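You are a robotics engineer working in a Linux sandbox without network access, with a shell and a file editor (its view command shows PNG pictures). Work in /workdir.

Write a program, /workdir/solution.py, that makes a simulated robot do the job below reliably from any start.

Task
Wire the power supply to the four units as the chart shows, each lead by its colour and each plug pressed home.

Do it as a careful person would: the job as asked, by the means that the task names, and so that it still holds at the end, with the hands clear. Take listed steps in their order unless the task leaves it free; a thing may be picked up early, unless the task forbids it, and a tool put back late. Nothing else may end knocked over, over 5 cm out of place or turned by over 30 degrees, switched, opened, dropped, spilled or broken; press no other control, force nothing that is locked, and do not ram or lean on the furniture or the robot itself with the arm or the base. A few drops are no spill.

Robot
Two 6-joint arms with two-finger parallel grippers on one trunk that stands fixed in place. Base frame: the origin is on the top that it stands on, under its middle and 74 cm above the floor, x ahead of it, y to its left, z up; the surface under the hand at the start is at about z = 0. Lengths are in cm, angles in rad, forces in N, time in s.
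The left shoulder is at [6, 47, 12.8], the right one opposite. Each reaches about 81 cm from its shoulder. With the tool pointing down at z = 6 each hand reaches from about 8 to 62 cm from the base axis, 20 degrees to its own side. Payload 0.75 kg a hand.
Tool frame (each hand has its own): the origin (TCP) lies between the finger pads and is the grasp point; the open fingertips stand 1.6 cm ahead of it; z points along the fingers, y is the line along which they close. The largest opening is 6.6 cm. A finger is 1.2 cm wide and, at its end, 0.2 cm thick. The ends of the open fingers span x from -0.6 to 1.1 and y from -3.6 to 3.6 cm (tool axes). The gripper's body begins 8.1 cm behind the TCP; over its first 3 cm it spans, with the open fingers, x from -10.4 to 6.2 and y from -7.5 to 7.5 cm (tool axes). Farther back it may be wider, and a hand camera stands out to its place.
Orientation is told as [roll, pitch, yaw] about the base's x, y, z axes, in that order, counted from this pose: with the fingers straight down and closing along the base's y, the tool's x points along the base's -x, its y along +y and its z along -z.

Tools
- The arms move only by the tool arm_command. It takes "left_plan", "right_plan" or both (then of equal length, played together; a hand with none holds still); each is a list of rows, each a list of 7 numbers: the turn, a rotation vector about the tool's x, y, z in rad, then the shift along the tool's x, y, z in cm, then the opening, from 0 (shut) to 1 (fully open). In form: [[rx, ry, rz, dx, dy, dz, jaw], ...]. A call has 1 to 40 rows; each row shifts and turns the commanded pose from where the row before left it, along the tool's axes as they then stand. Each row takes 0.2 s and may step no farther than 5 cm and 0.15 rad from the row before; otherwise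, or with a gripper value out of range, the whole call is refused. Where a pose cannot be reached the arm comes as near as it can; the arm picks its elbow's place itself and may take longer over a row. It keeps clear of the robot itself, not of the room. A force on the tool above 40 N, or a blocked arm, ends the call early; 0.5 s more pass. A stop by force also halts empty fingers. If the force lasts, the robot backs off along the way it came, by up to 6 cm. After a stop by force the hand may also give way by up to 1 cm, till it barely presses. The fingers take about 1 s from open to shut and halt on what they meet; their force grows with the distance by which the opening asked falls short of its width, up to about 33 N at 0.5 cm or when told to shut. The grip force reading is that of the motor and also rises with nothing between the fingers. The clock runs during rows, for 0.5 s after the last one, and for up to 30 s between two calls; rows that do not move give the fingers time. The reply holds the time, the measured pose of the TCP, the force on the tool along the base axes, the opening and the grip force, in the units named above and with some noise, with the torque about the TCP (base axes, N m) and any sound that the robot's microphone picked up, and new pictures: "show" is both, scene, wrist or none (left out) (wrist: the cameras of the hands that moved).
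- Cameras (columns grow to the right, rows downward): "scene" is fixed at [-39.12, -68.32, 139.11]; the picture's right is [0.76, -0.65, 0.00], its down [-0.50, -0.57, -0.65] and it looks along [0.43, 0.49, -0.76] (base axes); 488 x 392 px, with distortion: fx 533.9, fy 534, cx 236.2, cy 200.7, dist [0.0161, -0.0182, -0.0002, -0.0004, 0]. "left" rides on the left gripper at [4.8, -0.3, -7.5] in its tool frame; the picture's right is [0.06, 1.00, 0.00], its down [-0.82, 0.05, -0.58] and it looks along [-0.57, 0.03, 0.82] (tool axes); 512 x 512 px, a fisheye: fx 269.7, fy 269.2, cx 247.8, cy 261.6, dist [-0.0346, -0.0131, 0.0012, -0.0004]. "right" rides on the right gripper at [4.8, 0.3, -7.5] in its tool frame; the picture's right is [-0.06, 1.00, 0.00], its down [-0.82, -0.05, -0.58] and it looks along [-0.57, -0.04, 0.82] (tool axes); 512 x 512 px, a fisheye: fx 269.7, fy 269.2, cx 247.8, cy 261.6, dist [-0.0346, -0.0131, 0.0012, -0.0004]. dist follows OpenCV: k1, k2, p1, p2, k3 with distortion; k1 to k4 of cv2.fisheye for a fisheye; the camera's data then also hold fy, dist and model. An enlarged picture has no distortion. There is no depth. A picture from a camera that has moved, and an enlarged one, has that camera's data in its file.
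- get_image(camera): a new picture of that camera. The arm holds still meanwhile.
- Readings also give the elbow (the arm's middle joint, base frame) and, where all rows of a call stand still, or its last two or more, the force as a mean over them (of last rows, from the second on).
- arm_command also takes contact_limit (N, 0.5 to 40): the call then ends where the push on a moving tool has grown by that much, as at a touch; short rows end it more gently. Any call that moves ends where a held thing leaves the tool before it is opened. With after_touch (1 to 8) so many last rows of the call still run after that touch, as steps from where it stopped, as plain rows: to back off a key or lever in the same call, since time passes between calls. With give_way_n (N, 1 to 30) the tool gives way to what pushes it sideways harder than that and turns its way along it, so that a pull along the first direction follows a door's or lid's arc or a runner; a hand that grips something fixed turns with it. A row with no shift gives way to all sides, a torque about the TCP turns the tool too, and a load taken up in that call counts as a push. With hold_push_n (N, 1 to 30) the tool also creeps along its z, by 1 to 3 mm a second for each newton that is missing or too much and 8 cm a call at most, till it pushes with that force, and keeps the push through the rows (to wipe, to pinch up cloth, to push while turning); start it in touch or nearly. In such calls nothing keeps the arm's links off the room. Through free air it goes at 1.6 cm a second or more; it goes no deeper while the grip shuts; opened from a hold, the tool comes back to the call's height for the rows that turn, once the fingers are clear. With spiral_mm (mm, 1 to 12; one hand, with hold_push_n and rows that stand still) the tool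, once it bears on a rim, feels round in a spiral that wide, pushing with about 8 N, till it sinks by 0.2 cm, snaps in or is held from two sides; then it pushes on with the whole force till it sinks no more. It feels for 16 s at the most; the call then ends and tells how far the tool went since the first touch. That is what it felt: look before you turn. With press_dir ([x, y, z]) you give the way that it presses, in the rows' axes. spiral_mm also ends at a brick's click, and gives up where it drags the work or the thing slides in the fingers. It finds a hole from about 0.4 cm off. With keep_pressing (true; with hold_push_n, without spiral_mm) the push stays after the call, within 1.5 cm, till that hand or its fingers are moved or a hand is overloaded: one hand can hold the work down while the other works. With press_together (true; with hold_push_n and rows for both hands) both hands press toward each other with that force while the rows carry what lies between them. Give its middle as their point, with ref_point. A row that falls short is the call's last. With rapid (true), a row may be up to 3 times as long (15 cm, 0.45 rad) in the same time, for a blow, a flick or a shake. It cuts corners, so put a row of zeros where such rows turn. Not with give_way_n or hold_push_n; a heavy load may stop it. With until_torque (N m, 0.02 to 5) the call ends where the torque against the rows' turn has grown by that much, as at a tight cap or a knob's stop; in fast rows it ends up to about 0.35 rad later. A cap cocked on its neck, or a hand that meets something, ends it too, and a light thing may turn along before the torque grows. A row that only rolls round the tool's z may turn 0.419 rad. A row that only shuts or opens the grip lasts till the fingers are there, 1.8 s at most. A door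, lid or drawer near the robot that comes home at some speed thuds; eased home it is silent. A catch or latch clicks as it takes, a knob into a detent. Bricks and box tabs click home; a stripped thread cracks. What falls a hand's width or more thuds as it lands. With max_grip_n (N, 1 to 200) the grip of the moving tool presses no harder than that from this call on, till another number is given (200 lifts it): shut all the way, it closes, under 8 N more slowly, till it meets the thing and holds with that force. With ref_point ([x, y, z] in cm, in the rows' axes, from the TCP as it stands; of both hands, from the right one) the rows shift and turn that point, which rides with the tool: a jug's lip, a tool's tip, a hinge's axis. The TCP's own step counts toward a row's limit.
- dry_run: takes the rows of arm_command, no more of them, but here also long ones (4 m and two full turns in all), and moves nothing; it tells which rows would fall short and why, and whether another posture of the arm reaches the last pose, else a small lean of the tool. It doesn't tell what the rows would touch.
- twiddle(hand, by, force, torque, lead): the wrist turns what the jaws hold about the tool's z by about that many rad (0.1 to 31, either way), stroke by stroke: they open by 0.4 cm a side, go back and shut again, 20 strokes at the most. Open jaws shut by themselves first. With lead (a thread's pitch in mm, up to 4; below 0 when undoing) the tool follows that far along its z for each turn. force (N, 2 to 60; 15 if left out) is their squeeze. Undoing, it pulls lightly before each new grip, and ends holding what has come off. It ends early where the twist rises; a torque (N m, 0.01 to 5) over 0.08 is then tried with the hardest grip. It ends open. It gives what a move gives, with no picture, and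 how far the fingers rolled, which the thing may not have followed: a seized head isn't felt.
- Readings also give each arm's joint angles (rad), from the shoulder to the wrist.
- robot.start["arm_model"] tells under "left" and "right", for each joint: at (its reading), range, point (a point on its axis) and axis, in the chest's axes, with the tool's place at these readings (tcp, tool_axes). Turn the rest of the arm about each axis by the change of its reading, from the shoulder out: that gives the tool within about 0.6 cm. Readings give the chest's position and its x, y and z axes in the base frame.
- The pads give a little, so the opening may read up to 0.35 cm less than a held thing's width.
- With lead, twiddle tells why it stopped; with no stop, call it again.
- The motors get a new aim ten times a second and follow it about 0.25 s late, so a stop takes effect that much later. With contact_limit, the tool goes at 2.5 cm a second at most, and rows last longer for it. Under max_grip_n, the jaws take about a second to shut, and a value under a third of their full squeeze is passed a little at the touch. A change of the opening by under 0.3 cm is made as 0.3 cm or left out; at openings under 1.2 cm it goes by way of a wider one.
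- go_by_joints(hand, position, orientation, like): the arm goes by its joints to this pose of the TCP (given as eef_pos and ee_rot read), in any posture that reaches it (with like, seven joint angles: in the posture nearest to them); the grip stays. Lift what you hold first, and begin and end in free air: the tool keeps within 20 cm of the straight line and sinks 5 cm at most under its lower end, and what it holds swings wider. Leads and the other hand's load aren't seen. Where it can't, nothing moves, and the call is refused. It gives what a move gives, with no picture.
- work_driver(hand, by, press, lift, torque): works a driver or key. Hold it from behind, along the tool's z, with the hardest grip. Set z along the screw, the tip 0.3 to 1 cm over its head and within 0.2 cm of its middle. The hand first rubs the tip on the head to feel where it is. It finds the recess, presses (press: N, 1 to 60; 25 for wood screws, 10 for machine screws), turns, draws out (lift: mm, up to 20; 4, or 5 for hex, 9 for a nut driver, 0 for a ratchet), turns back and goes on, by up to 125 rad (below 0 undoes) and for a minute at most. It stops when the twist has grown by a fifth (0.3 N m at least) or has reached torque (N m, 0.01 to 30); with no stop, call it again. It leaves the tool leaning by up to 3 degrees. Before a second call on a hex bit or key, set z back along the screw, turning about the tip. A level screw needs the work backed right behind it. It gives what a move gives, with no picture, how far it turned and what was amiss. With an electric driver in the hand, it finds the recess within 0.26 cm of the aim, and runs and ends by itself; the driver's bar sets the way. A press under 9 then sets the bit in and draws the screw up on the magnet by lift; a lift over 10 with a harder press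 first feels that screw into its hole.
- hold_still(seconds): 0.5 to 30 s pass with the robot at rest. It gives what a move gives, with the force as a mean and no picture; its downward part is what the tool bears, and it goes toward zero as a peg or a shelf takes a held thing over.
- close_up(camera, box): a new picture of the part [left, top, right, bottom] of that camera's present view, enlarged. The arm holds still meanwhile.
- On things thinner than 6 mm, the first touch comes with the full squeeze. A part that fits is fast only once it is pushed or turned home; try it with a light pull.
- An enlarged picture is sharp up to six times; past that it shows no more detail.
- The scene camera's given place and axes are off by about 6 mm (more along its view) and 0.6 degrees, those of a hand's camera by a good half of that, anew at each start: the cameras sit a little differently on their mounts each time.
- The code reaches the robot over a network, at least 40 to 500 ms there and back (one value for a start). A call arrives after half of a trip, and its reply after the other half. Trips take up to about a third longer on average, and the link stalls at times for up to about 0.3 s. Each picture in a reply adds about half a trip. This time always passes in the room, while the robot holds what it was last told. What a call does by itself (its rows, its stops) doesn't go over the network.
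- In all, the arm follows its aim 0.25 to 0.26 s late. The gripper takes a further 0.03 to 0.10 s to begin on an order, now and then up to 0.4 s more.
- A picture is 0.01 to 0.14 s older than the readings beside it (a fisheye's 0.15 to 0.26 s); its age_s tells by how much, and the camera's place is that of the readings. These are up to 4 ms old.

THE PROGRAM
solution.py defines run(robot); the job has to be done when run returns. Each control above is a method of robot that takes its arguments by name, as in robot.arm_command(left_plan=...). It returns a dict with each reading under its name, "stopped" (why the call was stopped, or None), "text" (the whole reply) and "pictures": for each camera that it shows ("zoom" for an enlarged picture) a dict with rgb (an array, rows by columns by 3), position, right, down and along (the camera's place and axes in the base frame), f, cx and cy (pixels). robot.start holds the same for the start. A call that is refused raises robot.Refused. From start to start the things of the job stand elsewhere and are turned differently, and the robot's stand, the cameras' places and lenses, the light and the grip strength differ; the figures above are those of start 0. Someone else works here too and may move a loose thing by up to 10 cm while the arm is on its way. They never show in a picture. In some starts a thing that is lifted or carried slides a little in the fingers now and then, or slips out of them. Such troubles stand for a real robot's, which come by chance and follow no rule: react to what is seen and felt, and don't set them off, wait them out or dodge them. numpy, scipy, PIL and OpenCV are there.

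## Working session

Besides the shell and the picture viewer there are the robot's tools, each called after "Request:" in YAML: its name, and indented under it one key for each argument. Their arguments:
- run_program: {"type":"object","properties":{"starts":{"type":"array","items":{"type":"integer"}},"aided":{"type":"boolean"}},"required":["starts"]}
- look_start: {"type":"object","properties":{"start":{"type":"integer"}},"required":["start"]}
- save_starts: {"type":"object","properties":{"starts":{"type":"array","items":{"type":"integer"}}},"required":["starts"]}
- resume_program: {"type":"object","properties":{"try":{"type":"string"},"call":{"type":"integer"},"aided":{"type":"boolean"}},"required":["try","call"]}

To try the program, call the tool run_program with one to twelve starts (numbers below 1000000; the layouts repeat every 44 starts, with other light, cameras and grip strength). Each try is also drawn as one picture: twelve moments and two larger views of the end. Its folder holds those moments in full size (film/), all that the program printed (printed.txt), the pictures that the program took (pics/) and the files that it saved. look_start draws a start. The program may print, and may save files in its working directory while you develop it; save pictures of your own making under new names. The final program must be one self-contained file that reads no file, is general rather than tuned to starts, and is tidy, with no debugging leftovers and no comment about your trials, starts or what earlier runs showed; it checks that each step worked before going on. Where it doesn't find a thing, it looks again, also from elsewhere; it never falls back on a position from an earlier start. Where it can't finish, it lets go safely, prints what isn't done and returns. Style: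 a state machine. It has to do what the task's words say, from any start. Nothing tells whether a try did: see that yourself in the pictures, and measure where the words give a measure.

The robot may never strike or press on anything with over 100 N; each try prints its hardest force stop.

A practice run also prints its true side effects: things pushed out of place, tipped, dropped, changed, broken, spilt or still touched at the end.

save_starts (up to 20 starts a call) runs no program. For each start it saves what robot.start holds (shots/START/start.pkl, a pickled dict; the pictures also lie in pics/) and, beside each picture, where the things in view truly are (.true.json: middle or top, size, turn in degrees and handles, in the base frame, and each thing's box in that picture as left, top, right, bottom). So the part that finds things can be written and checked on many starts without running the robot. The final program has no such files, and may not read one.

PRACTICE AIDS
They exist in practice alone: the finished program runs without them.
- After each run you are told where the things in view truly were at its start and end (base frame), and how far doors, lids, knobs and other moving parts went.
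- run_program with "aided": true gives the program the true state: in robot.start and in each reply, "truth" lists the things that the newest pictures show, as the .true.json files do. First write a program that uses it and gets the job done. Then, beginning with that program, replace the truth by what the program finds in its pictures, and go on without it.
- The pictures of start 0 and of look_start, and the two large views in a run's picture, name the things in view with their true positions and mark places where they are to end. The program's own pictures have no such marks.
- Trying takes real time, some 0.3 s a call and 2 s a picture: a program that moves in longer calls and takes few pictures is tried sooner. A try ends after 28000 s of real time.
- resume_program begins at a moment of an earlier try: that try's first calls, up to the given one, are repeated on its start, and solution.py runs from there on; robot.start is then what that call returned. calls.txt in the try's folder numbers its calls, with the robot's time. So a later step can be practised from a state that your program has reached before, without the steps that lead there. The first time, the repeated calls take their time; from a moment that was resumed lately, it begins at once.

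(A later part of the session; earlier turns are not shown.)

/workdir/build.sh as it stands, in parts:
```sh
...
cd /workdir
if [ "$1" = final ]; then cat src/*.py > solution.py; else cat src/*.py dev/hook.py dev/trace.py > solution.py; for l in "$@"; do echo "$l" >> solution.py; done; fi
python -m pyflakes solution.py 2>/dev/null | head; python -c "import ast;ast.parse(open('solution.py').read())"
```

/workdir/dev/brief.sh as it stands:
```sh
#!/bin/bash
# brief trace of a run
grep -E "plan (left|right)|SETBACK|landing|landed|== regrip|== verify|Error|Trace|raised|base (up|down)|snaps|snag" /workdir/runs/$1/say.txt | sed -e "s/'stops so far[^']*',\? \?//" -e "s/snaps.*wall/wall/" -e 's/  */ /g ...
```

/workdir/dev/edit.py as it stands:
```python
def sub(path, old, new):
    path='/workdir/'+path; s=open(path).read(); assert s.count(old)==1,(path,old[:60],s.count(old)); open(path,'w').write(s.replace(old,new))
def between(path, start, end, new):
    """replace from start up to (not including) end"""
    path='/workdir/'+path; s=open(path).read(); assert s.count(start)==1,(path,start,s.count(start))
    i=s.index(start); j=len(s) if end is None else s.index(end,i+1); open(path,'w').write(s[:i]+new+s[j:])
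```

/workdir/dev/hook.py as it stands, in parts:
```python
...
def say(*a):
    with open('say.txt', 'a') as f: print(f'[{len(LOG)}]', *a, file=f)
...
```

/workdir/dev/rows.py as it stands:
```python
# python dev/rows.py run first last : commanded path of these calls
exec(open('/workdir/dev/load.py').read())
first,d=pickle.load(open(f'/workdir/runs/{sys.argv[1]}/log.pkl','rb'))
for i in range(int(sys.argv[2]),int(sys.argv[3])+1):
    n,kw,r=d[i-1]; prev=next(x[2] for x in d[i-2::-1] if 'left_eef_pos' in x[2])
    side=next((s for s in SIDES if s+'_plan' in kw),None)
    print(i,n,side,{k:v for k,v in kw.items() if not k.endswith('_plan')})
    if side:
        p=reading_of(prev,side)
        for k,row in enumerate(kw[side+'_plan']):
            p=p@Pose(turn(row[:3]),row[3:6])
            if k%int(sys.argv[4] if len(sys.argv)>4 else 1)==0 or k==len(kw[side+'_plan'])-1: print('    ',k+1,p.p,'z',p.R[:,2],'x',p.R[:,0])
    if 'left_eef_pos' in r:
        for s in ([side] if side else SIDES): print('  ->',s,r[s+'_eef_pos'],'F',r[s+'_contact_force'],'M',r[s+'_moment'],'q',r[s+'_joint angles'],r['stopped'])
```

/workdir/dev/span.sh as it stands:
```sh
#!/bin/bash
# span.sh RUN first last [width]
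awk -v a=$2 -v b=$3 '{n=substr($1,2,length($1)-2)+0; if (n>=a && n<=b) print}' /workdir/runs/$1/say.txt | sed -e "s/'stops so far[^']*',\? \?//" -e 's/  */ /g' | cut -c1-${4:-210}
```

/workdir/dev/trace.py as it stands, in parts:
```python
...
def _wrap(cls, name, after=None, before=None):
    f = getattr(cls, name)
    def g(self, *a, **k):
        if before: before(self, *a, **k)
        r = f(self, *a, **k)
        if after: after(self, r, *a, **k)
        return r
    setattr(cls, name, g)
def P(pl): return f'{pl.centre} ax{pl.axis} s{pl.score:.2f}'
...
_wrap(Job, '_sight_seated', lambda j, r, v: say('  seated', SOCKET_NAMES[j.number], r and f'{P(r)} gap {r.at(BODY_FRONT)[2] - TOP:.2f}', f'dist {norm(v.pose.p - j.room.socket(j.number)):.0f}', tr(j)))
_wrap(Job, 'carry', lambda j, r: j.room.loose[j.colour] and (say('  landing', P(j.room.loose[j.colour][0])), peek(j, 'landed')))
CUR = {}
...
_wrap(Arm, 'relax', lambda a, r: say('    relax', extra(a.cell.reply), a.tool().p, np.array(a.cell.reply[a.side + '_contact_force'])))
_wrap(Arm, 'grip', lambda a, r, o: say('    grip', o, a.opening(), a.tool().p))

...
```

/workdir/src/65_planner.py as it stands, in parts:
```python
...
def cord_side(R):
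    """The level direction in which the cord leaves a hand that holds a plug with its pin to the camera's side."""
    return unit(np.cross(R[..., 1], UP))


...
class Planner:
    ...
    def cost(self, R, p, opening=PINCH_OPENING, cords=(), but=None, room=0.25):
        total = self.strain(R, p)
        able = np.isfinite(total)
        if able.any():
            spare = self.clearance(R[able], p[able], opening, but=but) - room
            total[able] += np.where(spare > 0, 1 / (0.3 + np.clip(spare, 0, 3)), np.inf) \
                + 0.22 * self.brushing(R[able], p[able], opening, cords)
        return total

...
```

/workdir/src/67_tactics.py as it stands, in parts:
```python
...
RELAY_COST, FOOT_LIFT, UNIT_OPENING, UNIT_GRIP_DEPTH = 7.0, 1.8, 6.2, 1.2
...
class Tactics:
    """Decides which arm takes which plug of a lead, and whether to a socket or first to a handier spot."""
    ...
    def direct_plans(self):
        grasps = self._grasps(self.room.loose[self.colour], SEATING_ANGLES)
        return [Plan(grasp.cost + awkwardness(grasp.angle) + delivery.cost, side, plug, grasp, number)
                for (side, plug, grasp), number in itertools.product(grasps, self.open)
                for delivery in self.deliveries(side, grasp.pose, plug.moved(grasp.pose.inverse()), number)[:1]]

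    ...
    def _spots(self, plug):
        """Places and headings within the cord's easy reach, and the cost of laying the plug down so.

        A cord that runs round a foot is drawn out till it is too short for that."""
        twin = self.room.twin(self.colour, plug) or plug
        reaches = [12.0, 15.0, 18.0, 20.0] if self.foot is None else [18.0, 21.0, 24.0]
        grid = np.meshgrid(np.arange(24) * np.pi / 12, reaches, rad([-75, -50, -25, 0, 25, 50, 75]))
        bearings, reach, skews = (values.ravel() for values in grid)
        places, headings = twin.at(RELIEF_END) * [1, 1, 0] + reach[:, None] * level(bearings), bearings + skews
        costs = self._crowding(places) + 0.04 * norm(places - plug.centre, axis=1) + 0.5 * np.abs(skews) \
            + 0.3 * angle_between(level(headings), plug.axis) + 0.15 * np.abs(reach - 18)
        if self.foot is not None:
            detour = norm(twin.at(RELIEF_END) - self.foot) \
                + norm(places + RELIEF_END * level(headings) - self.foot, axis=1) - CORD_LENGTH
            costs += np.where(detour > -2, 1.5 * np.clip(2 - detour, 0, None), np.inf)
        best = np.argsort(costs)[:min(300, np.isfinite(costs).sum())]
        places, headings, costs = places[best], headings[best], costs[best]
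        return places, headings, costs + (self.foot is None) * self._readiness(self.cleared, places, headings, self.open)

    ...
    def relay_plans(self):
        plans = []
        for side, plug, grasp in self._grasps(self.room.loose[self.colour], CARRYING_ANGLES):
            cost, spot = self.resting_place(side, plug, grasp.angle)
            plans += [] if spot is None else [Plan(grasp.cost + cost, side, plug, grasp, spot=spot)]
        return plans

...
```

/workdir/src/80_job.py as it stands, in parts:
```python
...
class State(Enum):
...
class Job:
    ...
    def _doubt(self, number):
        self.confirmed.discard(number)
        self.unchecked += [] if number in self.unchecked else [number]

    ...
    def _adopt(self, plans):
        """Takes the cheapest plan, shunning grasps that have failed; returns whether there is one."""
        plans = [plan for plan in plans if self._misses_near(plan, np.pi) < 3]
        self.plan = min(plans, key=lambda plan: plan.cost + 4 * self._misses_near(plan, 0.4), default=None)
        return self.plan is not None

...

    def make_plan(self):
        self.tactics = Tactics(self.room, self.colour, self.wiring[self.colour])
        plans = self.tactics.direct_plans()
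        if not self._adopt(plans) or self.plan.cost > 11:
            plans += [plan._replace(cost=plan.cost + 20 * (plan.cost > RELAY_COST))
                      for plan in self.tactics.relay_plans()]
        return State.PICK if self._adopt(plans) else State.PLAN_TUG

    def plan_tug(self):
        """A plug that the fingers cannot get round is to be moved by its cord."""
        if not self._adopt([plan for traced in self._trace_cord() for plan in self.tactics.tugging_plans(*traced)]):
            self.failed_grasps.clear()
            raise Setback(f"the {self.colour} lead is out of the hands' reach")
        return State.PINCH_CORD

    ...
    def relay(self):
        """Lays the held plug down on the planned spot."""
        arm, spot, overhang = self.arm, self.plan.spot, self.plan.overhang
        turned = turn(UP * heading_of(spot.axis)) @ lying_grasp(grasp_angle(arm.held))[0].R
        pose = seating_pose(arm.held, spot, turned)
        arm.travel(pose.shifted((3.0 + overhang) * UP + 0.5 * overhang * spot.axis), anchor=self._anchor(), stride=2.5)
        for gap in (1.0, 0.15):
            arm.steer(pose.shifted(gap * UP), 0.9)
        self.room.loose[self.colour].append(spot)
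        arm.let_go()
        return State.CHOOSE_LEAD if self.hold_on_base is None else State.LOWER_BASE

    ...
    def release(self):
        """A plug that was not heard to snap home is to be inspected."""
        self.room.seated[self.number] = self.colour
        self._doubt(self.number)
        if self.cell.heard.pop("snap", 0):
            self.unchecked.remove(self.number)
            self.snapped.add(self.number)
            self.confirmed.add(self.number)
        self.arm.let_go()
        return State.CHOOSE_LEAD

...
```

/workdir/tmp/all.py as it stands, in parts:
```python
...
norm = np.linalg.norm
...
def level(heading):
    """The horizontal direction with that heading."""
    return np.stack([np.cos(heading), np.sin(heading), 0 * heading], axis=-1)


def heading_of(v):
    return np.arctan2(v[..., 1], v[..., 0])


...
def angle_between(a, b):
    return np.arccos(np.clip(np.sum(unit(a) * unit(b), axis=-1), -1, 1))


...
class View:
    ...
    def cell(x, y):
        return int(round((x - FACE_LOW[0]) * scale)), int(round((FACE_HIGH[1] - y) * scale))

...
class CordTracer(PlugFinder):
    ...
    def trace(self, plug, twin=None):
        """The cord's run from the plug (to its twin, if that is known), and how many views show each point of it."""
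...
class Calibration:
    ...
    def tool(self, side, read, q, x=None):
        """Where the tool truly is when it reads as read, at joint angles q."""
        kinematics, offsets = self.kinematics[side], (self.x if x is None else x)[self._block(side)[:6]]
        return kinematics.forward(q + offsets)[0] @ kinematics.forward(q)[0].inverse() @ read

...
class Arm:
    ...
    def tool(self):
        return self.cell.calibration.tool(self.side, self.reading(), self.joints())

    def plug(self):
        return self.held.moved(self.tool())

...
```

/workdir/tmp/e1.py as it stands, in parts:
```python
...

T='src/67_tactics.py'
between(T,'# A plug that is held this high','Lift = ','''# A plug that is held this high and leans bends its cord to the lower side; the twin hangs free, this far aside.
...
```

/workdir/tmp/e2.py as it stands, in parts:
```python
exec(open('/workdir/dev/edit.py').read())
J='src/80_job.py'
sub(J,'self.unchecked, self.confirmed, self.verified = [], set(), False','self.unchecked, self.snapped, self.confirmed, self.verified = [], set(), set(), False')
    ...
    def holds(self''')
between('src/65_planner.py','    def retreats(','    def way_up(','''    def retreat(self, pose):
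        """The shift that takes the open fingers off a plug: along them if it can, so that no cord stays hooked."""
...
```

```bash
cd /workdir && cat > tmp/e3.py <<'EOF'
exec(open('/workdir/dev/edit.py').read())
J='src/80_job.py'
between(J,'    def make_plan(','    def plan_tug(','''    def make_plan(self):
        """A plug that is awkward to seat as it lies is first laid down afresh, the less readily the more often."""
        self.tactics = Tactics(self.room, self.colour, self.wiring[self.colour])
        plans = self.tactics.direct_plans()
        if not self._adopt(plans) or self.plan.cost > 12 + 6 * self.rounds["relays"]:
            plans += [plan._replace(cost=plan.cost + 20 * (plan.cost > RELAY_COST + 2))
                      for plan in self.tactics.relay_plans()]
        return State.PICK if self._adopt(plans) else State.PLAN_TUG

''')
sub(J,'''        self.room.loose[self.colour].append(spot)
''','''        self.room.loose[self.colour].append(spot)
        self.rounds["relays"] += self.hold_on_base is None
''')
sub(J,'''        self.room.seated[self.number] = self.colour
        self._doubt(self.number)
        if self''','''        self.room.seated[self.number] = self.colour
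        self.rounds["relays"] = 0
        self._doubt(self.number)
        if self''')
sub('src/67_tactics.py','''        if self.foot is not None:
            detour''','''        costs[(norm(places - plug.centre, axis=1) < 4) & (angle_between(level(headings), plug.axis) < 0.7)] = np.inf
        if self.foot is not None:
            detour''')
sub('src/65_planner.py','+ 0.22 * self.brushing','+ 0.27 * self.brushing')
sub('dev/trace.py',"_wrap(Arm, 'grip',","""_wrap(Arm, 'feel', lambda a, r, sh: say('    feel' if r else '    snag', sh, a.tool().p, np.array(a.cell.reply[a.side + '_contact_force'])))
_wrap(Cell, 'call', lambda c, r, *a, **k: 'heard' in r and say('    HEARD', r['heard']))
_wrap(Arm, 'grip',""")
sub('dev/trace.py',"say('  landing', P(j.room.loose[j.colour][0]))","say('  landing', j.room.loose[j.colour][0].centre, 'cs', round(np.degrees(heading_of(cord_side(j.seat.R)))), 'bearing', round(np.degrees(heading_of(j.room.loose[j.colour][0].axis))))")
sub('dev/brief.sh','snaps|snag','snaps|snag|HEARD (pop|thud|rip)|== inspect')
EOF
python tmp/e3.py && ./build.sh "STOP['calls']=600"
```

```text
(no output)
```

Request:
run_program:
  starts: [7,10,13,6]
  aided: true

```text
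start 7: the program ran to its end; ended at 928 s after 628 calls; force stops 0; side effects: none; picture: runs/025_start7/film.png
truly, at the start (base frame, cm): red lead middle [43.7, 1.3, 0.3]; red plug middle [35.5, 3.0, 0.7], turned 97.0 degrees; red plug middle [36.0, -1.1, 0.7], turned 97.0 degrees; blue lead middle [41.4, 50.6, 0.3]; blue plug middle [32.8, 53.7, 0.7], turned 83.0 degrees; blue plug middle [32.3, 49.6, 0.7], turned 83.0 degrees; yellow lead middle [21.6, 36.2, 0.3]; yellow plug middle [13.0, 33.7, 0.7], turned 114.0 degrees; yellow plug middle [14.7, 29.9, 0.7], turned 114.0 degrees; green lead middle [35.3, -12.0, 0.3]; green plug middle [26.6, -9.1, 0.7], turned 85.0 degrees; green plug middle [26.2, -13.2, 0.7], turned 85.0 degrees; head cover middle [27.6, -45.7, 6.7], turned -89.0 degrees; steamer head leaflet middle [59.5, -45.2, 13.3], turned -89.0 degrees; new temperature probe middle [29.1, -25.4, 2.8], turned -89.0 degrees; probe holder middle [29.1, -25.4, 1.2], turned -89.0 degrees
truly, at the end (base frame, cm): red lead middle [34.3, 20.5, 8.5]; red plug middle [29.7, 18.5, 2.5], turned 103.0 degrees; red plug middle [30.1, 16.9, 2.7], turned 95.0 degrees; blue lead middle [31.7, 24.6, 9.5]; blue plug middle [34.6, 23.5, 6.0], turned -46.0 degrees; blue plug middle [25.0, 29.9, 6.0], turned 102.0 degrees; yellow lead middle [26.7, 14.9, 9.7]; yellow plug middle [25.6, 10.1, 6.0], turned -47.0 degrees; yellow plug middle [34.7, 16.9, 6.0], turned -10.0 degrees; green lead middle [31.2, 18.0, 7.9]; green plug middle [25.3, 23.2, 6.0], turned 159.0 degrees; green plug middle [35.0, 10.3, 6.0], turned -3.0 degrees; head cover middle [27.6, -45.7, 6.7], turned -89.0 degrees; new temperature probe middle [29.1, -25.4, 2.8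], turned -89.0 degrees; probe holder middle [29.1, -25.4, 1.2], turned -89.0 degrees; steamer head leaflet middle [59.5, -45.2, 13.3], turned -89.0 degrees
RELAY: the left arm has no free way
PICK: the yellow plug is not where it was
PICK: the red plug is not where it was
PICK: the red plug lies too close to something
FIND_PLUGS: no loose red plug is to be seen

start 10: the program ran to its end; ended at 594 s after 438 calls; force stops 0; side effects: none; picture: runs/025_start10/film.png
truly, at the start (base frame, cm): red lead middle [23.8, -0.8, 0.3]; red plug middle [14.8, 1.7, 0.7], turned 110.0 degrees; red plug middle [16.2, -2.3, 0.7], turned 110.0 degrees; blue lead middle [25.4, 39.8, 0.3]; blue plug middle [16.4, 38.2, 0.7], turned 113.0 degrees; blue plug middle [18.0, 34.4, 0.7], turned 113.0 degrees; yellow lead middle [38.6, 38.2, 0.3]; yellow plug middle [29.9, 35.7, 0.7], turned 120.0 degrees; yellow plug middle [32.0, 32.0, 0.7], turned 120.0 degrees; green lead middle [31.1, -16.8, 0.3]; green plug middle [24.7, -10.3, 0.7], turned 58.0 degrees; green plug middle [22.4, -13.8, 0.7], turned 58.0 degrees; machine base middle [33.9, 13.8, 2.3], turned -90.0 degrees; wiring chart middle [58.4, 11.7, 13.3], turned -86.0 degrees; new temperature probe middle [32.1, -31.7, 2.8], turned -90.0 degrees; probe holder middle [32.1, -31.7, 1.2], turned -90.0 degrees
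truly, at the end (base frame, cm): red lead middle [34.2, 18.2, 9.8]; red plug middle [39.4, 23.7, 6.0], turned -63.0 degrees; red plug middle [29.8, 10.7, 6.0], turned -65.0 degrees; blue lead middle [33.5, 17.1, 11.8]; blue plug middle [39.3, 17.1, 6.0], turned -23.0 degrees; blue plug middle [30.0, 23.8, 6.0], turned 98.0 degrees; yellow lead middle [31.8, 8.3, 10.7]; yellow plug middle [39.2, 10.5, 6.0], turned -76.0 degrees; yellow plug middle [29.7, 4.0, 6.0], turned -71.0 degrees; green lead middle [36.8, 12.9, 11.5]; green plug middle [29.9, 17.3, 6.0], turned 156.0 degrees; green plug middle [39.0, 3.9, 6.0], turned -134.0 degrees; head cover middle [29.9, -51.9, 6.7], turned -90.0 degrees; new temperature probe middle [32.1, -31.7, 2.8], turned -90.0 degrees; probe holder middle [32.1, -31.7, 1.2], turned -90.0 degrees; steamer head leaflet middle [61.8, -52.4, 13.3], turned -90.0 degrees
CARRY: the yellow plug cannot be seated as it is held

start 13: the program ran to its end; ended at 922 s after 619 calls; force stops 6, the hardest at 40 N; side effects: rack green brush is still touched; picture: runs/025_start13/film.png
truly, at the start (base frame, cm): red lead middle [41.5, -7.6, 0.3]; red plug middle [32.6, -9.6, 0.7], turned 116.0 degrees; red plug middle [34.4, -13.4, 0.7], turned 116.0 degrees; blue lead middle [51.9, 36.5, 0.3]; blue plug middle [42.8, 36.2, 0.7], turned 106.0 degrees; blue plug middle [43.9, 32.1, 0.7], turned 106.0 degrees; yellow lead middle [37.9, 25.7, 0.3]; yellow plug middle [32.3, 33.0, 0.7], turned 51.0 degrees; yellow plug middle [29.7, 29.7, 0.7], turned 51.0 degrees; green lead middle [38.5, -26.4, 0.3]; green plug middle [30.8, -21.4, 0.7], turned 70.0 degrees; green plug middle [29.3, -25.3, 0.7], turned 70.0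 degrees; machine base middle [38.7, 7.4, 2.3], turned -96.0 degrees; wiring chart middle [62.5, -1.1, 13.3], turned -100.0 degrees; new temperature probe middle [32.4, -37.6, 2.8], turned -96.0 degrees; probe holder middle [32.4, -37.6, 1.2], turned -96.0 degrees
truly, at the end (base frame, cm): red lead middle [42.7, -8.1, 0.3]; red plug middle [34.9, -7.8, 0.6], turned 113.0 degrees; red plug middle [34.7, -15.4, 0.7], turned 119.0 degrees; blue lead middle [41.3, 15.9, 8.0]; blue plug middle [35.5, 17.8, 6.0], turned 90.0 degrees; blue plug middle [44.2, 10.2, 6.0], turned 23.0 degrees; yellow lead middle [39.4, -0.5, 13.2]; yellow plug middle [33.5, -1.9, 6.0], turned -21.0 degrees; yellow plug middle [43.5, 3.6, 6.0], turned 51.0 degrees; green lead middle [32.8, -4.4, 5.9]; green plug middle [45.2, -3.7, 5.3], turned -147.0 degrees; green plug middle [21.0, -13.1, 3.7], turned -53.0 degrees; new temperature probe middle [32.4, -37.6, 2.8], turned -96.0 degrees; probe holder middle [32.4, -37.6, 1.2], turned -96.0 degrees; machine base middle [38.7, 7.5, 2.3], turned -96.0 degrees; wiring chart middle [62.5, -1.1, 13.3], turned -100.0 degrees
RAISE_BASE: the left arm was stopped
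RELAY: the right arm has no free way
RELAY: the right arm has no free way
RAISE_BASE: the left arm was stopped
RELAY: the right arm has no free way
RELAY: the right arm has no free way
CHECK_CORD: the right arm fell short
CHECK_CORD: the right arm fell short
RAISE_BASE: the left arm was stopped
RELAY: the right arm has no free way
RELAY: the right arm has no free way
RECOVER: the right arm was stopped
RAISE_BASE: the left arm was stopped
RELAY: the right arm has no free way
RELAY: the right arm has no free way
RAISE_BASE: the left arm was stopped
RELAY: the right arm has no free way
RELAY: the right arm has no free way
FIND_PLUGS: the right arm fell short
FIND_PLUGS: the right arm fell short
FIND_PLUGS: the right arm fell short
FIND_PLUGS: the right arm fell short
FIND_PLUGS: the right arm fell short
FIND_PLUGS: the right arm fell short
INSPECT: the right arm fell short

start 6: the program ran to its end; ended at 942 s after 603 calls; force stops 0; side effects: none; picture: runs/025_start6/film.png
truly, at the start (base frame, cm): red lead middle [44.5, 1.3, 0.3]; red plug middle [35.9, 0.7, 0.7], turned 115.0 degrees; red plug middle [37.6, -3.1, 0.7], turned 115.0 degrees; blue lead middle [42.0, 45.3, 0.5]; blue plug middle [32.8, 44.7, 0.7], turned 105.0 degrees; blue plug middle [34.1, 40.7, 0.6], turned 109.0 degrees; yellow lead middle [33.7, 44.4, 0.3]; yellow plug middle [24.6, 43.4, 0.7], turned 110.0 degrees; yellow plug middle [26.1, 39.4, 0.7], turned 110.0 degrees; green lead middle [26.6, -8.2, 0.3]; green plug middle [20.0, -1.8, 0.7], turned 59.0 degrees; green plug middle [17.9, -5.4, 0.7], turned 59.0 degrees; head cover middle [33.8, -45.7, 6.7], turned -86.0 degrees; new temperature probe middle [34.6, -25.4, 2.8], turned -86.0 degrees;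 steamer head leaflet middle [65.7, -44.0, 13.3], turned -86.0 degrees; probe holder middle [34.6, -25.4, 1.2], turned -86.0 degrees
truly, at the end (base frame, cm): red lead middle [24.3, 18.2, 6.7]; red plug middle [27.7, 27.3, 6.0], turned -159.0 degrees; red plug middle [27.3, 11.0, 6.0], turned 24.0 degrees; blue lead middle [26.7, 28.5, 6.0]; blue plug middle [20.0, 22.0, 6.1], turned -47.0 degrees; blue plug middle [28.0, 37.2, 1.1], turned -91.0 degrees; yellow lead middle [34.6, 9.7, 8.1]; yellow plug middle [35.1, 16.3, 6.0], turned -50.0 degrees; yellow plug middle [31.0, 5.5, 6.0], turned -42.0 degrees; green lead middle [25.8, 25.0, 8.0]; green plug middle [23.6, 16.5, 6.0], turned 152.0 degrees; green plug middle [33.6, 32.8, 1.5], turned -31.0 degrees; head cover middle [33.8, -45.7, 6.7], turned -86.0 degrees; machine base middle [28.9, 16.1, 2.3], turned -56.0 degrees; new temperature probe middle [34.6, -25.4, 2.8], turned -86.0 degrees; probe holder middle [34.6, -25.4, 1.2], turned -86.0 degrees
PRESS: the left arm was stopped
INSERT: the red plug has turned too far in the fingers
REGRIP: the plug in socket A is not to be seen
REGRIP: the plug in socket A is not to be seen
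PICK: the green plug lies too close to something
PICK: the green plug is not where it was
PICK: the green plug lies too close to something
PICK: the blue plug is not where it was
```

```bash
cd /workdir; for s in 10 6 7; do echo "#### $s"; dev/brief.sh 025_start$s 150; done
```

```text
#### 10
[38] plan right 90 cost 3.6 red [16.38 -2.04 0.65] [ 8.03 -12.92 0.64] LIFT left [-9.9 -7.9 5. ]
[70] raised [0.61 0.1 1.63] [-3.1, 2.9, -23.4] 5.59
[71] base up [([34.2, 13.8, 3.2], -91.0, 4)] TRUE [14.7, 1.7, 0.7] y110 t90 [16.0, -2.9, 2.9] y110 t91
[83] base down [([34.0, 13.9, 2.3], -91.0, 0)] TRUE [11.9, 2.5, 0.7] y64 t90 [8.1, -13.1, 0.7] y137 t90
[87] plan left 52 cost 4.5 red [ 8.24 -13.27 0.69] LAMP 
[103] landing [13.63 16.56 0.64] cs -160 bearing 160
[104] landed TRUE [9.6, 15.7, 0.7] y98 t90 [29.5, 10.8, 10.1] y-62 t6
[127] plan left 58 cost 2.8 red [ 9.15 15.26 0.62] A 
[164] plan left 52 cost 8.5 yellow [31.82 32.32 0.67] HEATER 
[178] landing [13.59 10.14 0.64] cs -159 bearing 160
[179] landed TRUE [9.1, 8.8, 1.1] y85 t65 [29.7, 4.2, 9.9] y-69 t3
[202] plan left 64 cost 7.9 yellow [9.26 9.39 0.68] C 
[213] !! SETBACK carry the yellow plug cannot be seated as it is held []
[225] plan left 58 cost 7.0 yellow [ 9.85 14.26 0.69] C 
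[262] plan left 52 cost 7.9 blue [17.87 34.62 0.81] PUMP 
[276] landing [40.83 37.14 0.64] cs 10 bearing 50
[277] landed TRUE [41.6, 35.3, 1.6] y-16 t51 [30.1, 24.0, 10.1] y100 t1
[299] plan left 44 cost 5.7 blue [41.48 35.43 1.03] B 
[363] plan right 58 cost 10.9 green [ 22.52 -13.63 0.83] D 
[380] landing [25.97 -6.77 0.64] cs 121 bearing -140
[381] landed TRUE [28.1, -1.0, 2.2] y-165 t22 [39.0, 3.8, 9.9] y-132 t2
[402] plan right 64 cost 6.4 green [28.16 -0.77 1.98] BRUSH 
[432] == verify green t=580 wall=2108
[437] == verify green t=589 wall=2124
[438] wall 2131
#### 6
[34] plan right -105 cost 5.8 red [37.58 -3.1 0.65] [ 23.75 -12.52 0.64] 
[57] plan left 52 cost 5.0 yellow [26.12 39.42 0.67] HEATER 
[71] landing [13.61 15.76 0.64] cs -160 bearing 160
[72] landed TRUE [8.8, 14.8, 1.1] y86 t65 [29.5, 10.2, 9.7] y-68 t5
[113] plan left 58 cost 4.1 yellow [ 9.15 15.11 0.84] C 
[149] plan left 58 cost 5.3 blue [29.63 38.79 0.62] PUMP 
[163] landing [39.41 42.7 0.64] cs 20 bearing 50
[164] landed TRUE [28.4, 29.6, 10.1] y-75 t2 [38.6, 42.8, 1.8] y-161 t43
[186] plan left 58 cost 11.3 red [ 23.95 -12.36 0.5 ] LAMP 
[200] landing [12.48 13.58 0.64] cs -110 bearing -170
[201] landed TRUE [9.9, 9.4, 0.8] y94 t85 [28.9, 16.5, 9.7] y2 t2
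[219] == inspect red t=356 wall=1070
[221] == regrip red t=356 wall=1073
[253] plan left 58 cost 3.1 blue [38.46 44.48 1.15] B 
[288] plan left 64 cost 5.2 red [9.78 9.45 0.67] A 
[302] !! SETBACK insert the red plug has turned too far in the fingers []
[314] plan left 58 cost 3.3 red [13.63 25.7 0.72] A 
[356] == inspect red t=538 wall=1799
[364] == regrip red t=548 wall=1824
[367] !! SETBACK regrip the plug in socket A is not to be seen []
[367] == inspect red t=553 wall=1834
[375] == regrip red t=564 wall=1857
[378] !! SETBACK regrip the plug in socket A is not to be seen []
[378] == inspect red t=569 wall=1868
[393] plan left 64 cost 5.2 red [36.78 29.76 5.57] A 
[427] plan right -70 cost 6.5 green [20.04 -1.85 0.49] [15.11 10.61 0.64] 
[449] plan left 58 cost 10.6 green [15.06 10.74 0.72] BRUSH 
[464] landing [28.86 40.11 0.64] cs 30 bearing 90
[465] landed TRUE [28.9, 23.3, 9.6] y122 t2 [37.6, 33.0, 5.9] y161 t55
[497] plan left 44 cost 8.3 green [37.68 33.02 5.72] D 
[499] !! SETBACK pick the green plug lies too close to something []
[503] plan left 44 cost 7.9 green [37.67 33.05 5.82] D 
[505] !! SETBACK pick the green plug is not where it was []
[509] plan left 44 cost 7.8 green [37.68 33.01 5.82] D 
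[511] !! SETBACK pick the green plug lies too close to something []
[521] plan left -90 cost 11.6 green [37.66 33.04 5.8 ] [13.29 14.13 0.64] overhang 5.3 
[531] HEARD pop
[538] == inspect green t=846 wall=3048
[541] == inspect yellow t=849 wall=3082
[544] == inspect green t=852 wall=3090
[546] == inspect blue t=852 wall=3093
[548] == inspect red t=852 wall=3096
[550] == inspect red t=852 wall=3099
[559] == inspect blue t=868 wall=3126
[569] plan left -105 cost 31.2 blue [13.41 13.04 0.46] [29.98 39.3 0.64] 
[578] !! SETBACK pick the blue plug is not where it was []
[586] plan left 105 cost 30.7 blue [14.12 14.21 0.77] [29.98 39.31 0.64] 
[603] wall 3518
#### 7
[40] plan left 90 cost 17.5 yellow [13.9 29.92 0.7 ] [37.41 40.88 0.64] LIFT right [ 9.9 -8.54 4.77]
[70] raised [0.44 0.09 1.72] [-6.3, -19.2, -17.9] 5.6
[71] base up [([29.7, 20.1, 3.2], -88.0, 4)] TRUE [12.4, 33.7, 0.7] y115 t90 [14.7, 30.5, 4.0] y115 t90
[71] !! SETBACK relay the left arm has no free way []
[85] base down [([29.5, 20.1, 2.3], -88.0, 0)] TRUE [11.8, 34.0, 0.7] y117 t90 [14.5, 30.2, 0.8] y111 t84
[99] plan left -70 cost 7.0 yellow [13.76 30.21 0.95] [ 4.12 19.37 0.64] 
[123] plan left 58 cost 7.7 yellow [ 4.53 31.1 0.63] HEATER 
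[140] landing [14.06 -2.8 0.64] cs -111 bearing -130
[141] landed TRUE [25.7, 9.8, 10.2] y-48 t2 [13.6, -3.9, 0.9] y135 t77
[199] plan left 52 cost 7.5 yellow [13.43 -3.76 0.63] C 
[210] !! SETBACK pick the yellow plug is not where it was []
[218] plan right -105 cost 5.3 red [35.66 -0.92 0.71] [19.94 -1.12 0.64] 
[249] plan left 64 cost 5.3 yellow [16.05 18.33 0.7 ] C 
[298] plan left 90 cost 4.9 red [21.45 -1.24 0.55] [13.2 -2.48 0.64] 
[319] plan left 52 cost 6.6 blue [31.35 49.95 0.06] PUMP 
[333] landing [35.25 42.93 0.64] cs 20 bearing 50
[334] landed TRUE [35.7, 43.8, 1.8] y8 t42 [25.1, 29.9, 10.1] y104 t3
[357] plan left 58 cost 2.6 blue [35.26 43.46 0.76] B 
[395] plan right 70 cost 6.2 green [ 26.02 -10. 1.07] [ 9.73 -13.29 0.64] 
[422] plan left 52 cost 10.4 green [ 10.58 -13.43 1.48] BRUSH 
[435] HEARD thud
[437] landing [27.56 40.03 0.64] cs 36 bearing 80
[438] landed TRUE [25.1, 23.4, 9.9] y161 t4 [32.6, 39.1, 1.9] y-71 t39
[461] plan left 52 cost 5.1 green [31.37 39.42 0.91] D 
[527] plan left 36 cost 21.8 red [29.89 17.15 2.82] A 
[538] !! SETBACK pick the red plug is not where it was []
[546] plan left 36 cost 25.2 red [29.27 19.13 2.94] A 
[556] !! SETBACK pick the red plug lies too close to something []
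[628] !! SETBACK find_plugs no loose red plug is to be seen []
[628] wall 2916
```

```bash
cd /workdir && cat > dev/t_time.py <<'EOF'
import pickle,re,sys,collections,numpy as np
for run in sys.argv[1:]:
    L=[re.match(r'\[(\d+)\] == (\w+) \w+ t=(\d+) wall=(\d+)',l) for l in open(f'/workdir/runs/{run}/say.txt')]
    L=[(int(m[1]),m[2],int(m[3]),int(m[4])) for m in L if m]
    first,log=pickle.load(open(f'/workdir/runs/{run}/log.pkl','rb'))
    tot=collections.defaultdict(lambda:np.zeros(7))
    A=[];y=[]
    for a,b in zip(L,L[1:]):
        calls=log[a[0]:b[0]]; rows=sum(len(v) for n,kw,r in calls for k,v in kw.items() if k.endswith('_plan')); moves=sum(n=='arm_command' for n,_,_ in calls); pics=sum(n in('get_image','close_up') for n,_,_ in calls)
        tot[a[1]]+=[1,moves,pics,rows*.2,moves*.5,b[2]-a[2],b[3]-a[3]]
        A.append([b[2]-a[2],pics,moves]); y.append(b[3]-a[3])
    print(run,'n moves pics rowtime settle sim wall')
    for k,v in tot.items(): print(f'  {k:12}',v.round())
    print('  total',sum(tot.values()).round(),'fit',np.linalg.lstsq(np.array(A,float),np.array(y,float),rcond=None)[0].round(2))
EOF
python dev/t_time.py 025_start10 025_start6 022_start16; ls runs/025_start10 | head -20; head -5 runs/025_start10/calls.txt
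```

```text
025_start10 n moves pics rowtime settle sim wall
  find_base    [1. 0. 0. 0. 0. 0. 2.]
  calibrate    [ 1.  9.  7. 29.  4. 39. 78.]
  read_chart   [1. 1. 1. 1. 0. 3. 5.]
  survey       [ 1.  6.  4. 13.  3. 20. 41.]
  choose_lead  [11.  0.  0.  0.  0.  0.  0.]
  find_plugs   [ 10.  21.  20.  44.  10.  64. 146.]
  check_cord   [ 1.  3.  3.  5.  2. 10. 27.]
  pick         [ 10.  82.  57.  75.  41. 171. 474.]
  raise_base   [ 1. 14.  3. 10.  7. 20. 67.]
  relay        [ 2. 12.  0.  8.  6. 17. 78.]
  lower_base   [ 1.  5.  1.  8.  2. 12. 23.]
  make_plan    [9. 0. 0. 0. 0. 0. 7.]
  carry        [  9.  17.   4.  64.   8.  76. 370.]
  insert       [  8.  70.  32.  19.  35.  69. 416.]
  press        [  8.  30.   0.  21.  15.  39. 223.]
  release      [  8.  28.   0.  14.  14.  38. 141.]
  recover      [ 1.  2.  0.  1.  1.  2. 10.]
  verify       [ 2.  3.  2.  7.  2.  9. 16.]
  total [  85.  303.  134.  321.  152.  589. 2124.] fit [ 1.54 -0.3   3.85]
025_start6 n moves pics rowtime settle sim wall
  find_base    [1. 0. 0. 0. 0. 0. 2.]
  calibrate    [ 1. 10.  8. 29.  5. 43. 77.]
  read_chart   [ 1.  2.  2.  4.  1.  7. 12.]
  survey       [ 1.  4.  4. 11.  2. 19. 41.]
  choose_lead  [28.  0.  0.  0.  0.  0.  0.]
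  find_plugs   [ 17.  39.  38.  74.  20. 133. 305.]
  make_plan    [17.  0.  0.  0.  0.  0. 17.]
  pick         [ 16.  96.  57. 102.  48. 255. 690.]
  relay        [  5.  31.   0.  32.  16.  66. 447.]
  carry        [  9.  17.   4.  61.   8.  78. 382.]
  insert       [  9.  83.  38.  23.  42. 105. 597.]
  press        [  9.  40.   4.  19.  20.  49. 286.]
  release      [  9.  31.   0.  15.  16.  51. 227.]
  inspect      [ 11.  12.  40.  34.   6.  62. 171.]
  regrip       [ 3. 10. 10. 11.  5. 26. 56.]
  recover      [ 7.  6.  0.  3.  3. 12. 79.]
  plan_tug     [ 1.  3.  3.  4.  2. 10. 28.]
  pinch_cord   [  1.   9.   1.   9.   4.  26. 101.]
  total [ 146.  393.  209.  431.  196.  942. 3518.] fit [ 2.76 -3.76  3.58]
022_start16 n moves pics rowtime settle sim wall
  find_base    [1. 0. 0. 0. 0. 0. 2.]
  calibrate    [ 1.  9.  7. 30.  4. 44. 92.]
  read_chart   [1. 1. 1. 1. 0. 2. 7.]
  survey       [ 1.  6.  4. 14.  3. 23. 48.]
  choose_lead  [52.  0.  0.  0.  0.  0.  0.]
  find_plugs   [ 15.  54.  48. 114.  27. 218. 534.]
  make_plan    [14.  0.  0.  0.  0.  0. 14.]
  pick         [ 13.  91.  66.  69.  46. 194. 512.]
  carry        [ 10.  29.   6.  80.  14. 102. 547.]
  insert       [ 10.  83.  44.  26.  42. 102. 681.]
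  recover      [ 7. 19.  0. 11. 10. 23. 93.]
  check_cord   [ 1.  4.  3. 10.  2. 16. 41.]
  press        [ 12.  67.  24.  38.  34.  84. 582.]
  release      [ 12.  36.   0.  15.  18.  51. 211.]
  inspect      [ 44.  26.  99.  45.  13. 104. 336.]
  plan_tug     [ 1.  3.  3.  5.  2. 13. 41.]
  pinch_cord   [ 1.  8.  1. 12.  4. 33. 65.]
  relay        [  2.  13.   0.  15.   6.  26. 121.]
  regrip       [  4.  32.  24.  12.  16.  49. 167.]
  verify       [5. 0. 0. 0. 0. 0. 0.]
  total [ 207.  481.  330.  498.  240. 1084. 4094.] fit [ 1.49 -1.17  5.4 ]
calls.txt
film
film.png
log.pkl
pics
printed.txt
say.txt
snaps.pkl
solution.py
1 2.9 s arm_command
2 5.6 s arm_command
3 5.7 s get_image
4 8.5 s arm_command
5 8.6 s get_image
```

```bash
cd /workdir && dev/span.sh 025_start6 164 240 190 | grep -v "note " | grep -v "^\[[0-9]*\] look"
```

```text
[164] landed [([33.2, 20.1, 2.3], -86.0, 0)] TRUE [28.4, 29.6, 10.1] y-75 t2 [38.6, 42.8, 1.8] y-161 t43
[164] == insert blue t=280 wall=775
[166] held [0.13 0.04 1.15] ax[ 0.87 -0. 0.49] s0.97 change 0.16 world [28.41 29.67 10.16] ax[-0. -0.01 -1. ] s0.97 tip [-0.05 -0.11 3.22] TRUE [28.4, 29.6, 10.1] y-75 t2 [38.6, 42.8, 1.8] y
[169] held [0.13 0.03 1.15] ax[ 0.87 -0. 0.49] s0.97 change 0.01 world [28.5 29.77 8.51] ax[-0. -0. -1.] s0.97 tip [0.04 0. 1.59] TRUE [28.5, 29.7, 8.4] y-76 t1 [38.7, 42.7, 1.7] y-163 t45
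[170] nudge [-0.03 -0. -0.66] tip [-0. 0. 0.86] F [-0.1 -2.2 5.2] 1.15
[171] nudge [ 0. -0. -0.35] tip [-0.05 0.02 0.47] F [-0.1 -1.9 4.5] 1.15
[172] nudge [ 0.04 -0.02 -0.16] tip [-0. -0.09 0.28] F [-1. -2.8 4.8] 1.15
[172] bear 13.0 [27.58 29.4 7.6 ]
[173] nudge [-0.15 0.15 -0.37] tip [-0.03 0. -0.02] F [0.7 1.4 4.3] 1.15
[174] nudge [-0.12 0.09 -0.37] tip [-0.04 -0. -0.22] F [ 1.4 -3.1 5.5] 1.15
[175] nudge [-0.14 0.1 -0.37] tip [-0.03 0.01 -0.4 ] F [-1.1 -0.7 14.9] 1.15
[175] pecked 0.40
[175] == press blue t=289 wall=816
[175] bear 23.0 [27.58 29.4 7.6 ]
[176] nudge [-0.14 0.09 -0.36] tip [-0.02 -0. -0.5 ] F [-0.2 -1.8 21.4] 1.15
[177] nudge [-0.07 0.04 -0.17] tip [-0.03 0. -0.55] F [ 0.2 -0.9 23.7] 1.15
[178] HEARD snap
[178] nudge [ 0.31 0.18 -0.17] tip [-0.04 -0.02 -0.84] F [-1.8 -4.3 20.3] 1.15
[179] relax [] [27.57 29.4 6.72] [ 2.2 -7. -4.6]
[179] == release blue t=294 wall=833
[180] relax [] [27.57 29.4 6.72] [-0.1 -4.7 -3.8]
[181] grip 2.6 2.63 [27.57 29.4 6.72]
[182] == choose_lead blue t=298 wall=849
[182] == find_plugs red t=298 wall=849
[186] == make_plan red t=305 wall=867
[186] plan left 58 cost 11.3 red [ 23.95 -12.36 0.5 ] LAMP 
[186] == pick red t=305 wall=869
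[188] loose [ 23.95 -12.24 0.64] ax[-0.94 -0.32 -0.09] s0.97 inhand [ 0.46 -0.19 8.73] F 4.2 TRUE [31.9, 1.1, 0.7] y37 t90 [24.0, -12.3, 0.7] y106 t89
[190] loose [ 23.93 -12.23 0.64] ax[-0.95 -0.31 -0.08] s0.97 inhand [ 0.35 -0.33 4.45] F 1.1 TRUE [31.9, 1.1, 0.7] y37 t90 [24.0, -12.3, 0.7] y106 t89
[195] loose [ 23.96 -12.23 0.64] ax[-0.96 -0.28 -0.03] s0.96 inhand [0.21 0.04 1.81] F 2.8 TRUE [31.9, 1.1, 0.7] y37 t90 [24.0, -12.3, 0.7] y106 t89
[196] grip 0.0 1.07 [ 24.73 -11.27 1.99]
[197] picked 1.07 [0.21 0.04 1.81] ax[0.88 0. 0.48] s0.96
[197] == carry red t=323 wall=907
[200] landing [12.48 13.58 0.64] cs -110 bearing -170
[201] landed [([33.2, 20.1, 2.3], -86.0, 0)] TRUE [9.9, 9.4, 0.8] y94 t85 [28.9, 16.5, 9.7] y2 t2
[201] == insert red t=337 wall=955
[203] held [0.15 0.02 1.89] ax[0.88 0. 0.48] s0.97 change 0.10 world [28.97 16.5 9.65] ax[ 0. 0.01 -1. ] s0.97 tip [-0.25 -0.02 2.81] TRUE [9.9, 9.4, 0.8] y94 t85 [28.9, 16.5, 9.7] y2 t2
[206] held [0.15 0.02 1.89] ax[ 0.88 -0. 0.48] s0.97 change 0.01 world [29.38 16.58 8.65] ax[ 0. 0.01 -1. ] s0.97 tip [0.17 0.07 1.79] TRUE [9.9, 9.4, 0.7] y104 t88 [29.3, 16.5, 8.7] y2 t1
[207] nudge [-0.13 -0.05 -0.82] tip [ 0.15 -0.01 1.06] F [1.7 0.6 4.2] 1.07
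[208] nudge [-0.11 0.01 -0.5 ] tip [ 0.22 -0.05 0.57] F [2.8 0.7 4. ] 1.07
[209] nudge [-0.17 0.03 -0.24] tip [-0.01 0.01 0.31] F [1.8 0.7 4.8] 1.07
[209] bear 13.0 [29.74 18.03 7.89]
[210] nudge [-0.11 0.16 -0.56] tip [-0.1 0.09 -0.05] F [-3.1 -0.2 6. ] 1.07
[211] nudge [-0.05 0.11 -0.55] tip [-0.11 0.14 -0.3 ] F [-5.5 2.1 11.6] 0.96
[211] pecked 0.30
[211] == press red t=345 wall=1009
[211] bear 23.0 [29.74 18.03 7.89]
[213] relax ["stopped in row 2 (left hand): the force on the tool changed by as much as was asked; the commanded pose now lies on the row's line, as far along as the tool got"] [29.35 18.47 
[215] held [0.15 0.02 1.89] ax[ 0.88 -0. 0.48] s0.97 change inf world [28.81 17.01 5.39] ax[-0. 0.04 -1. ] s0.97 tip [-0.43 0.56 -1.48] TRUE [9.8, 9.3, 0.8] y62 t83 [29.1, 16.3, 6.5] y5 t5
[215] == release red t=348 wall=1028
[216] relax ["stopped in row 2 (left hand): the force on the tool changed by as much as was asked; the commanded pose now lies on the row's line, as far along as the tool got"] [29.35 18.47 
[217] grip 2.6 2.59 [29.39 18.6 6.38]
[219] feel [0. 0. 6.] [30.53 21.68 14.33] [-0.2 -0.9 -8. ]
[219] == choose_lead red t=356 wall=1070
[219] == inspect red t=356 wall=1070
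[221] seated LAMP [29.25 16.46 6.6 ] ax[ 0. 0.04 -1. ] s0.97 gap 0.65 dist 16 TRUE [9.8, 9.3, 0.8] y67 t84 [29.2, 16.3, 6.5] y4 t6
[221] == regrip red t=356 wall=1073
[225] seated LAMP [29.34 16.41 6.64] ax[-0.04 0.05 -1. ] s0.97 gap 0.70 dist 17 TRUE [9.8, 9.3, 0.8] y67 t84 [29.2, 16.3, 6.5] y4 t6
[228] seated LAMP [29.31 16.4 6.61] ax[-0.04 0.06 -1. ] s0.97 gap 0.67 dist 14 TRUE [9.8, 9.3, 0.8] y67 t84 [29.2, 16.3, 6.5] y4 t6
[233] seated LAMP [29.3 16.37 6.62] ax[-0.02 0.07 -1. ] s0.97 gap 0.68 dist 10 TRUE [9.8, 9.3, 0.8] y67 t84 [29.2, 16.3, 6.5] y4 t6
[236] grip 0.0 0.44 [29.81 16.88 9.58]
[236] == press red t=372 wall=1108
[236] bear 23.0 [29.81 17.04 9.84]
[237] nudge [-0.02 0.31 -0.56] tip [-0.05 -0.16 -0.26] F [-1.6 2.4 10. ] 0.44
[238] nudge [-0.02 0.31 -0.56] tip [-0.03 -0.16 -0.26] F [ 2. 0.2 16.7] 0.44
[239] nudge [-0.02 0.3 -0.54] tip [ 0.08 -0.22 -0.28] F [ 6.1 -1.5 23.6] 0.44
[240] nudge [-0.01 0.09 -0.26] tip [ 0.09 -0.23 -0.3 ] F [ 4.8 -1. 26.3] 0.44
```

```bash
cd /workdir && dev/span.sh 025_start6 296 368 175 | grep -v "note " | grep -v "^\[[0-9]*\] look" | grep -v "relax\|== " ; python dev/rows.py 025_start6 300 300 3
```

```text
[297] loose [9.79 9.52 0.64] ax[-0.91 -0.39 -0.13] s0.96 inhand [0.17 0.01 1.21] F 5.1 TRUE [9.8, 9.4, 0.8] y16 t83 [29.2, 16.5, 6.0] y-4 t0
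[298] grip 0.0 1.15 [10.33 9.7 1.67]
[299] picked 1.15 [0.17 0.01 1.21] ax[0.9 0.01 0.43] s0.96
[302] held [-0.36 -0.13 1.74] ax[0.97 0.17 0.16] s0.82 change 0.44 world [37.24 29.96 9.61] ax[ 0.29 0.11 -0.95] s0.82 tip [ 0.04 -0.03 2.81] TRUE [37.5, 30.1, 9.1] y-136 t44 
[302] !! SETBACK insert the red plug has turned too far in the fingers []
[309] grip 2.6 2.63 [13.76 25.66 2.73]
[314] plan left 58 cost 3.3 red [13.63 25.7 0.72] A 
[316] loose [13.65 25.75 0.64] ax[-0.34 0.94 -0.03] s0.97 inhand [0.01 0.04 7.61] F -1.4 TRUE [13.6, 25.7, 0.7] y-159 t90 [29.2, 16.5, 6.0] y-4 t0
[318] loose [13.65 25.78 0.64] ax[-0.34 0.93 -0.09] s0.97 inhand [0.13 0.01 4.28] F -2.6 TRUE [13.6, 25.7, 0.7] y-159 t90 [29.2, 16.5, 6.0] y-4 t0
[323] loose [13.68 25.76 0.64] ax[-0.35 0.94 -0.02] s0.97 inhand [ 0.04 -0.03 1.41] F 3.0 TRUE [13.6, 25.7, 0.7] y-159 t90 [29.2, 16.5, 6.0] y-4 t0
[324] grip 0.0 1.15 [13.9 25.17 1.84]
[325] picked 1.15 [ 0.04 -0.03 1.41] ax[ 0.89 -0.01 0.46] s0.97
[328] held [-0.18 0.07 1.63] ax[0.8 0.02 0.6 ] s0.97 change 0.70 world [37.86 29.94 9.59] ax[-0.1 -0.14 -0.99] s0.97 tip [-0.26 -0.66 2.72] TRUE [38.0, 30.3, 9.5] y-161 t2 [29
[331] held [-0.22 0.05 1.49] ax[ 0.93 -0.01 0.37] s0.92 change 0.71 world [37.74 30.41 7.76] ax[ 0.13 0.21 -0.97] s0.92 tip [0.17 0.63 0.95] TRUE [37.8, 30.7, 7.6] y-162 t11 [
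[334] held [-0.3 0.06 1.76] ax[0.57 0.02 0.82] s0.96 change 1.58 world [37.35 30.06 8.64] ax[-0.32 -0.43 -0.85] s0.96 tip [-1.24 -1.13 2.13] TRUE [37.6, 30.5, 8.5] y-160 t3 [2
[335] nudge [ 0.93 0.85 -1.07] tip [ 0.59 0.44 -0.09] F [12.3 -1.5 -0.7] 1.15
[336] nudge [-0.44 -0.33 0.36] tip [0.55 0.58 0.1 ] F [11.6 -1.5 -1.6] 1.15
[337] nudge [-0.41 -0.44 0.11] tip [0.19 0.42 0.1 ] F [13.5 -0.6 -2.3] 1.15
[338] nudge [-0.14 -0.31 0.11] tip [0.04 0.23 0.19] F [12.9 -1.7 -2.9] 1.15
[339] nudge [-0.03 -0.17 0.01] tip [0.03 0.06 0.19] F [11.8 -0.9 -1.7] 1.15
[339] bear 13.0 [38.64 31.2 8.14]
[340] nudge [-0.15 0.03 -0.47] tip [-0.2 -0.01 -0.27] F [13.1 -2.5 -2.3] 1.15
[341] nudge [ 0.04 0.17 -0.46] tip [-0.15 0.02 -0.33] F [ 9.9 -1.7 3.1] 1.15
[342] nudge [ 0.02 0.14 -0.46] tip [-0.14 0.01 -0.34] F [ 7.6 -0.6 9.2] 1.15
[343] nudge [ 0.06 0.09 -0.27] tip [-0.14 0.02 -0.34] F [ 4.3 -0.3 13.5] 1.15
[343] pecked 0.34
[343] bear 23.0 [38.64 31.2 8.14]
[344] nudge [ 0.02 0.15 -0.46] tip [-0.14 0.01 -0.35] F [-2.6 0.7 19.3] 1.15
[345] nudge [ 0.07 0.09 -0.26] tip [-0.18 -0.05 -0.43] F [-4.7 1. 20.3] 1.15
[346] nudge [ 0.1 0.11 -0.19] tip [-0.23 -0.11 -0.51] F [-8. 0.7 22.5] 1.18
[347] nudge [-0.04 0.07 -0.21] tip [-0.32 -0.23 -0.66] F [-8.6 -0.6 22.4] 1.18
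[348] nudge [-0.3 -0.24 -0.21] tip [-0.49 -0.38 -1.02] F [-3.7 -2.8 19.5] 1.18
[349] nudge [ 0.48 0.68 -0.21] tip [-0.47 -0.41 -1.49] F [-13.5 -3.4 15.7] 1.15
[352] held [0.37 0.04 1.48] ax[0.71 0.07 0.7 ] s0.85 change 1.14 world [37.88 30.35 5.23] ax[ 0.14 0.11 -0.98] s0.85 tip [ 0.34 0.34 -1.6 ] TRUE [37.5, 30.1, 5.7] y170 t66 [29
[354] grip 2.6 2.55 [38.26 30.74 6.66]
[356] feel [0. 0. 4.] [39.58 32.33 12.94] [ 0.5 -0.6 -6.9]
[358] seated A None dist 15 TRUE [36.7, 29.8, 5.6] y127 t70 [29.2, 16.5, 6.0] y-5 t0
[361] seated A None dist 25 TRUE [36.7, 29.8, 5.6] y127 t70 [29.2, 16.5, 6.0] y-5 t0
[364] seated A [36.98 29.9 4.63] ax[ 0.59 0.36 -0.72] s0.69 gap -0.94 dist 25 TRUE [36.7, 29.8, 5.6] y127 t70 [29.2, 16.5, 6.0] y-5 t0
[367] seated A None dist 18 TRUE [36.7, 29.8, 5.6] y127 t70 [29.2, 16.5, 6.0] y-5 t0
[367] !! SETBACK regrip the plug in socket A is not to be seen []
300 arm_command left {}
     1 [10.02 10.87  5.7 ] z [-0.31 -0.08 -0.95] x [-0.86 -0.4   0.31]
     4 [10.02 10.85 13.12] z [-0.31 -0.07 -0.95] x [-0.86 -0.4   0.31]
     7 [11.68 11.93 17.7 ] z [-0.26 -0.12 -0.96] x [-0.92 -0.26  0.29]
     10 [15.9  14.99 17.75] z [-0.18 -0.28 -0.94] x [-0.98  0.09  0.16]
     13 [20.1  18.02 17.83] z [-0.15 -0.44 -0.88] x [-0.92  0.4  -0.05]
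     16 [24.32 21.04 17.97] z [-0.18 -0.59 -0.79] x [-0.73  0.62 -0.3 ]
     19 [28.58 24.11 18.1 ] z [-0.26 -0.7  -0.67] x [-0.45  0.7  -0.55]
     22 [32.83 27.24 18.19] z [-0.38 -0.74 -0.55] x [-0.14  0.64 -0.76]
     25 [37.05 30.39 18.26] z [-0.53 -0.71 -0.46] x [ 0.16  0.44 -0.88]
     28 [38.46 31.58 13.33] z [-0.58 -0.69 -0.43] x [ 0.25  0.35 -0.9 ]
     30 [38.45 31.68  9.6 ] z [-0.58 -0.69 -0.43] x [ 0.25  0.35 -0.9 ]
  -> left [38.57, 31.31, 10.27] F [1.8, -0.2, 3.7] M [-0.17, 0.2, -0.1] q [0.038, 0.511, 0.0, 1.682, 0.831, 1.78, -2.405] None
```

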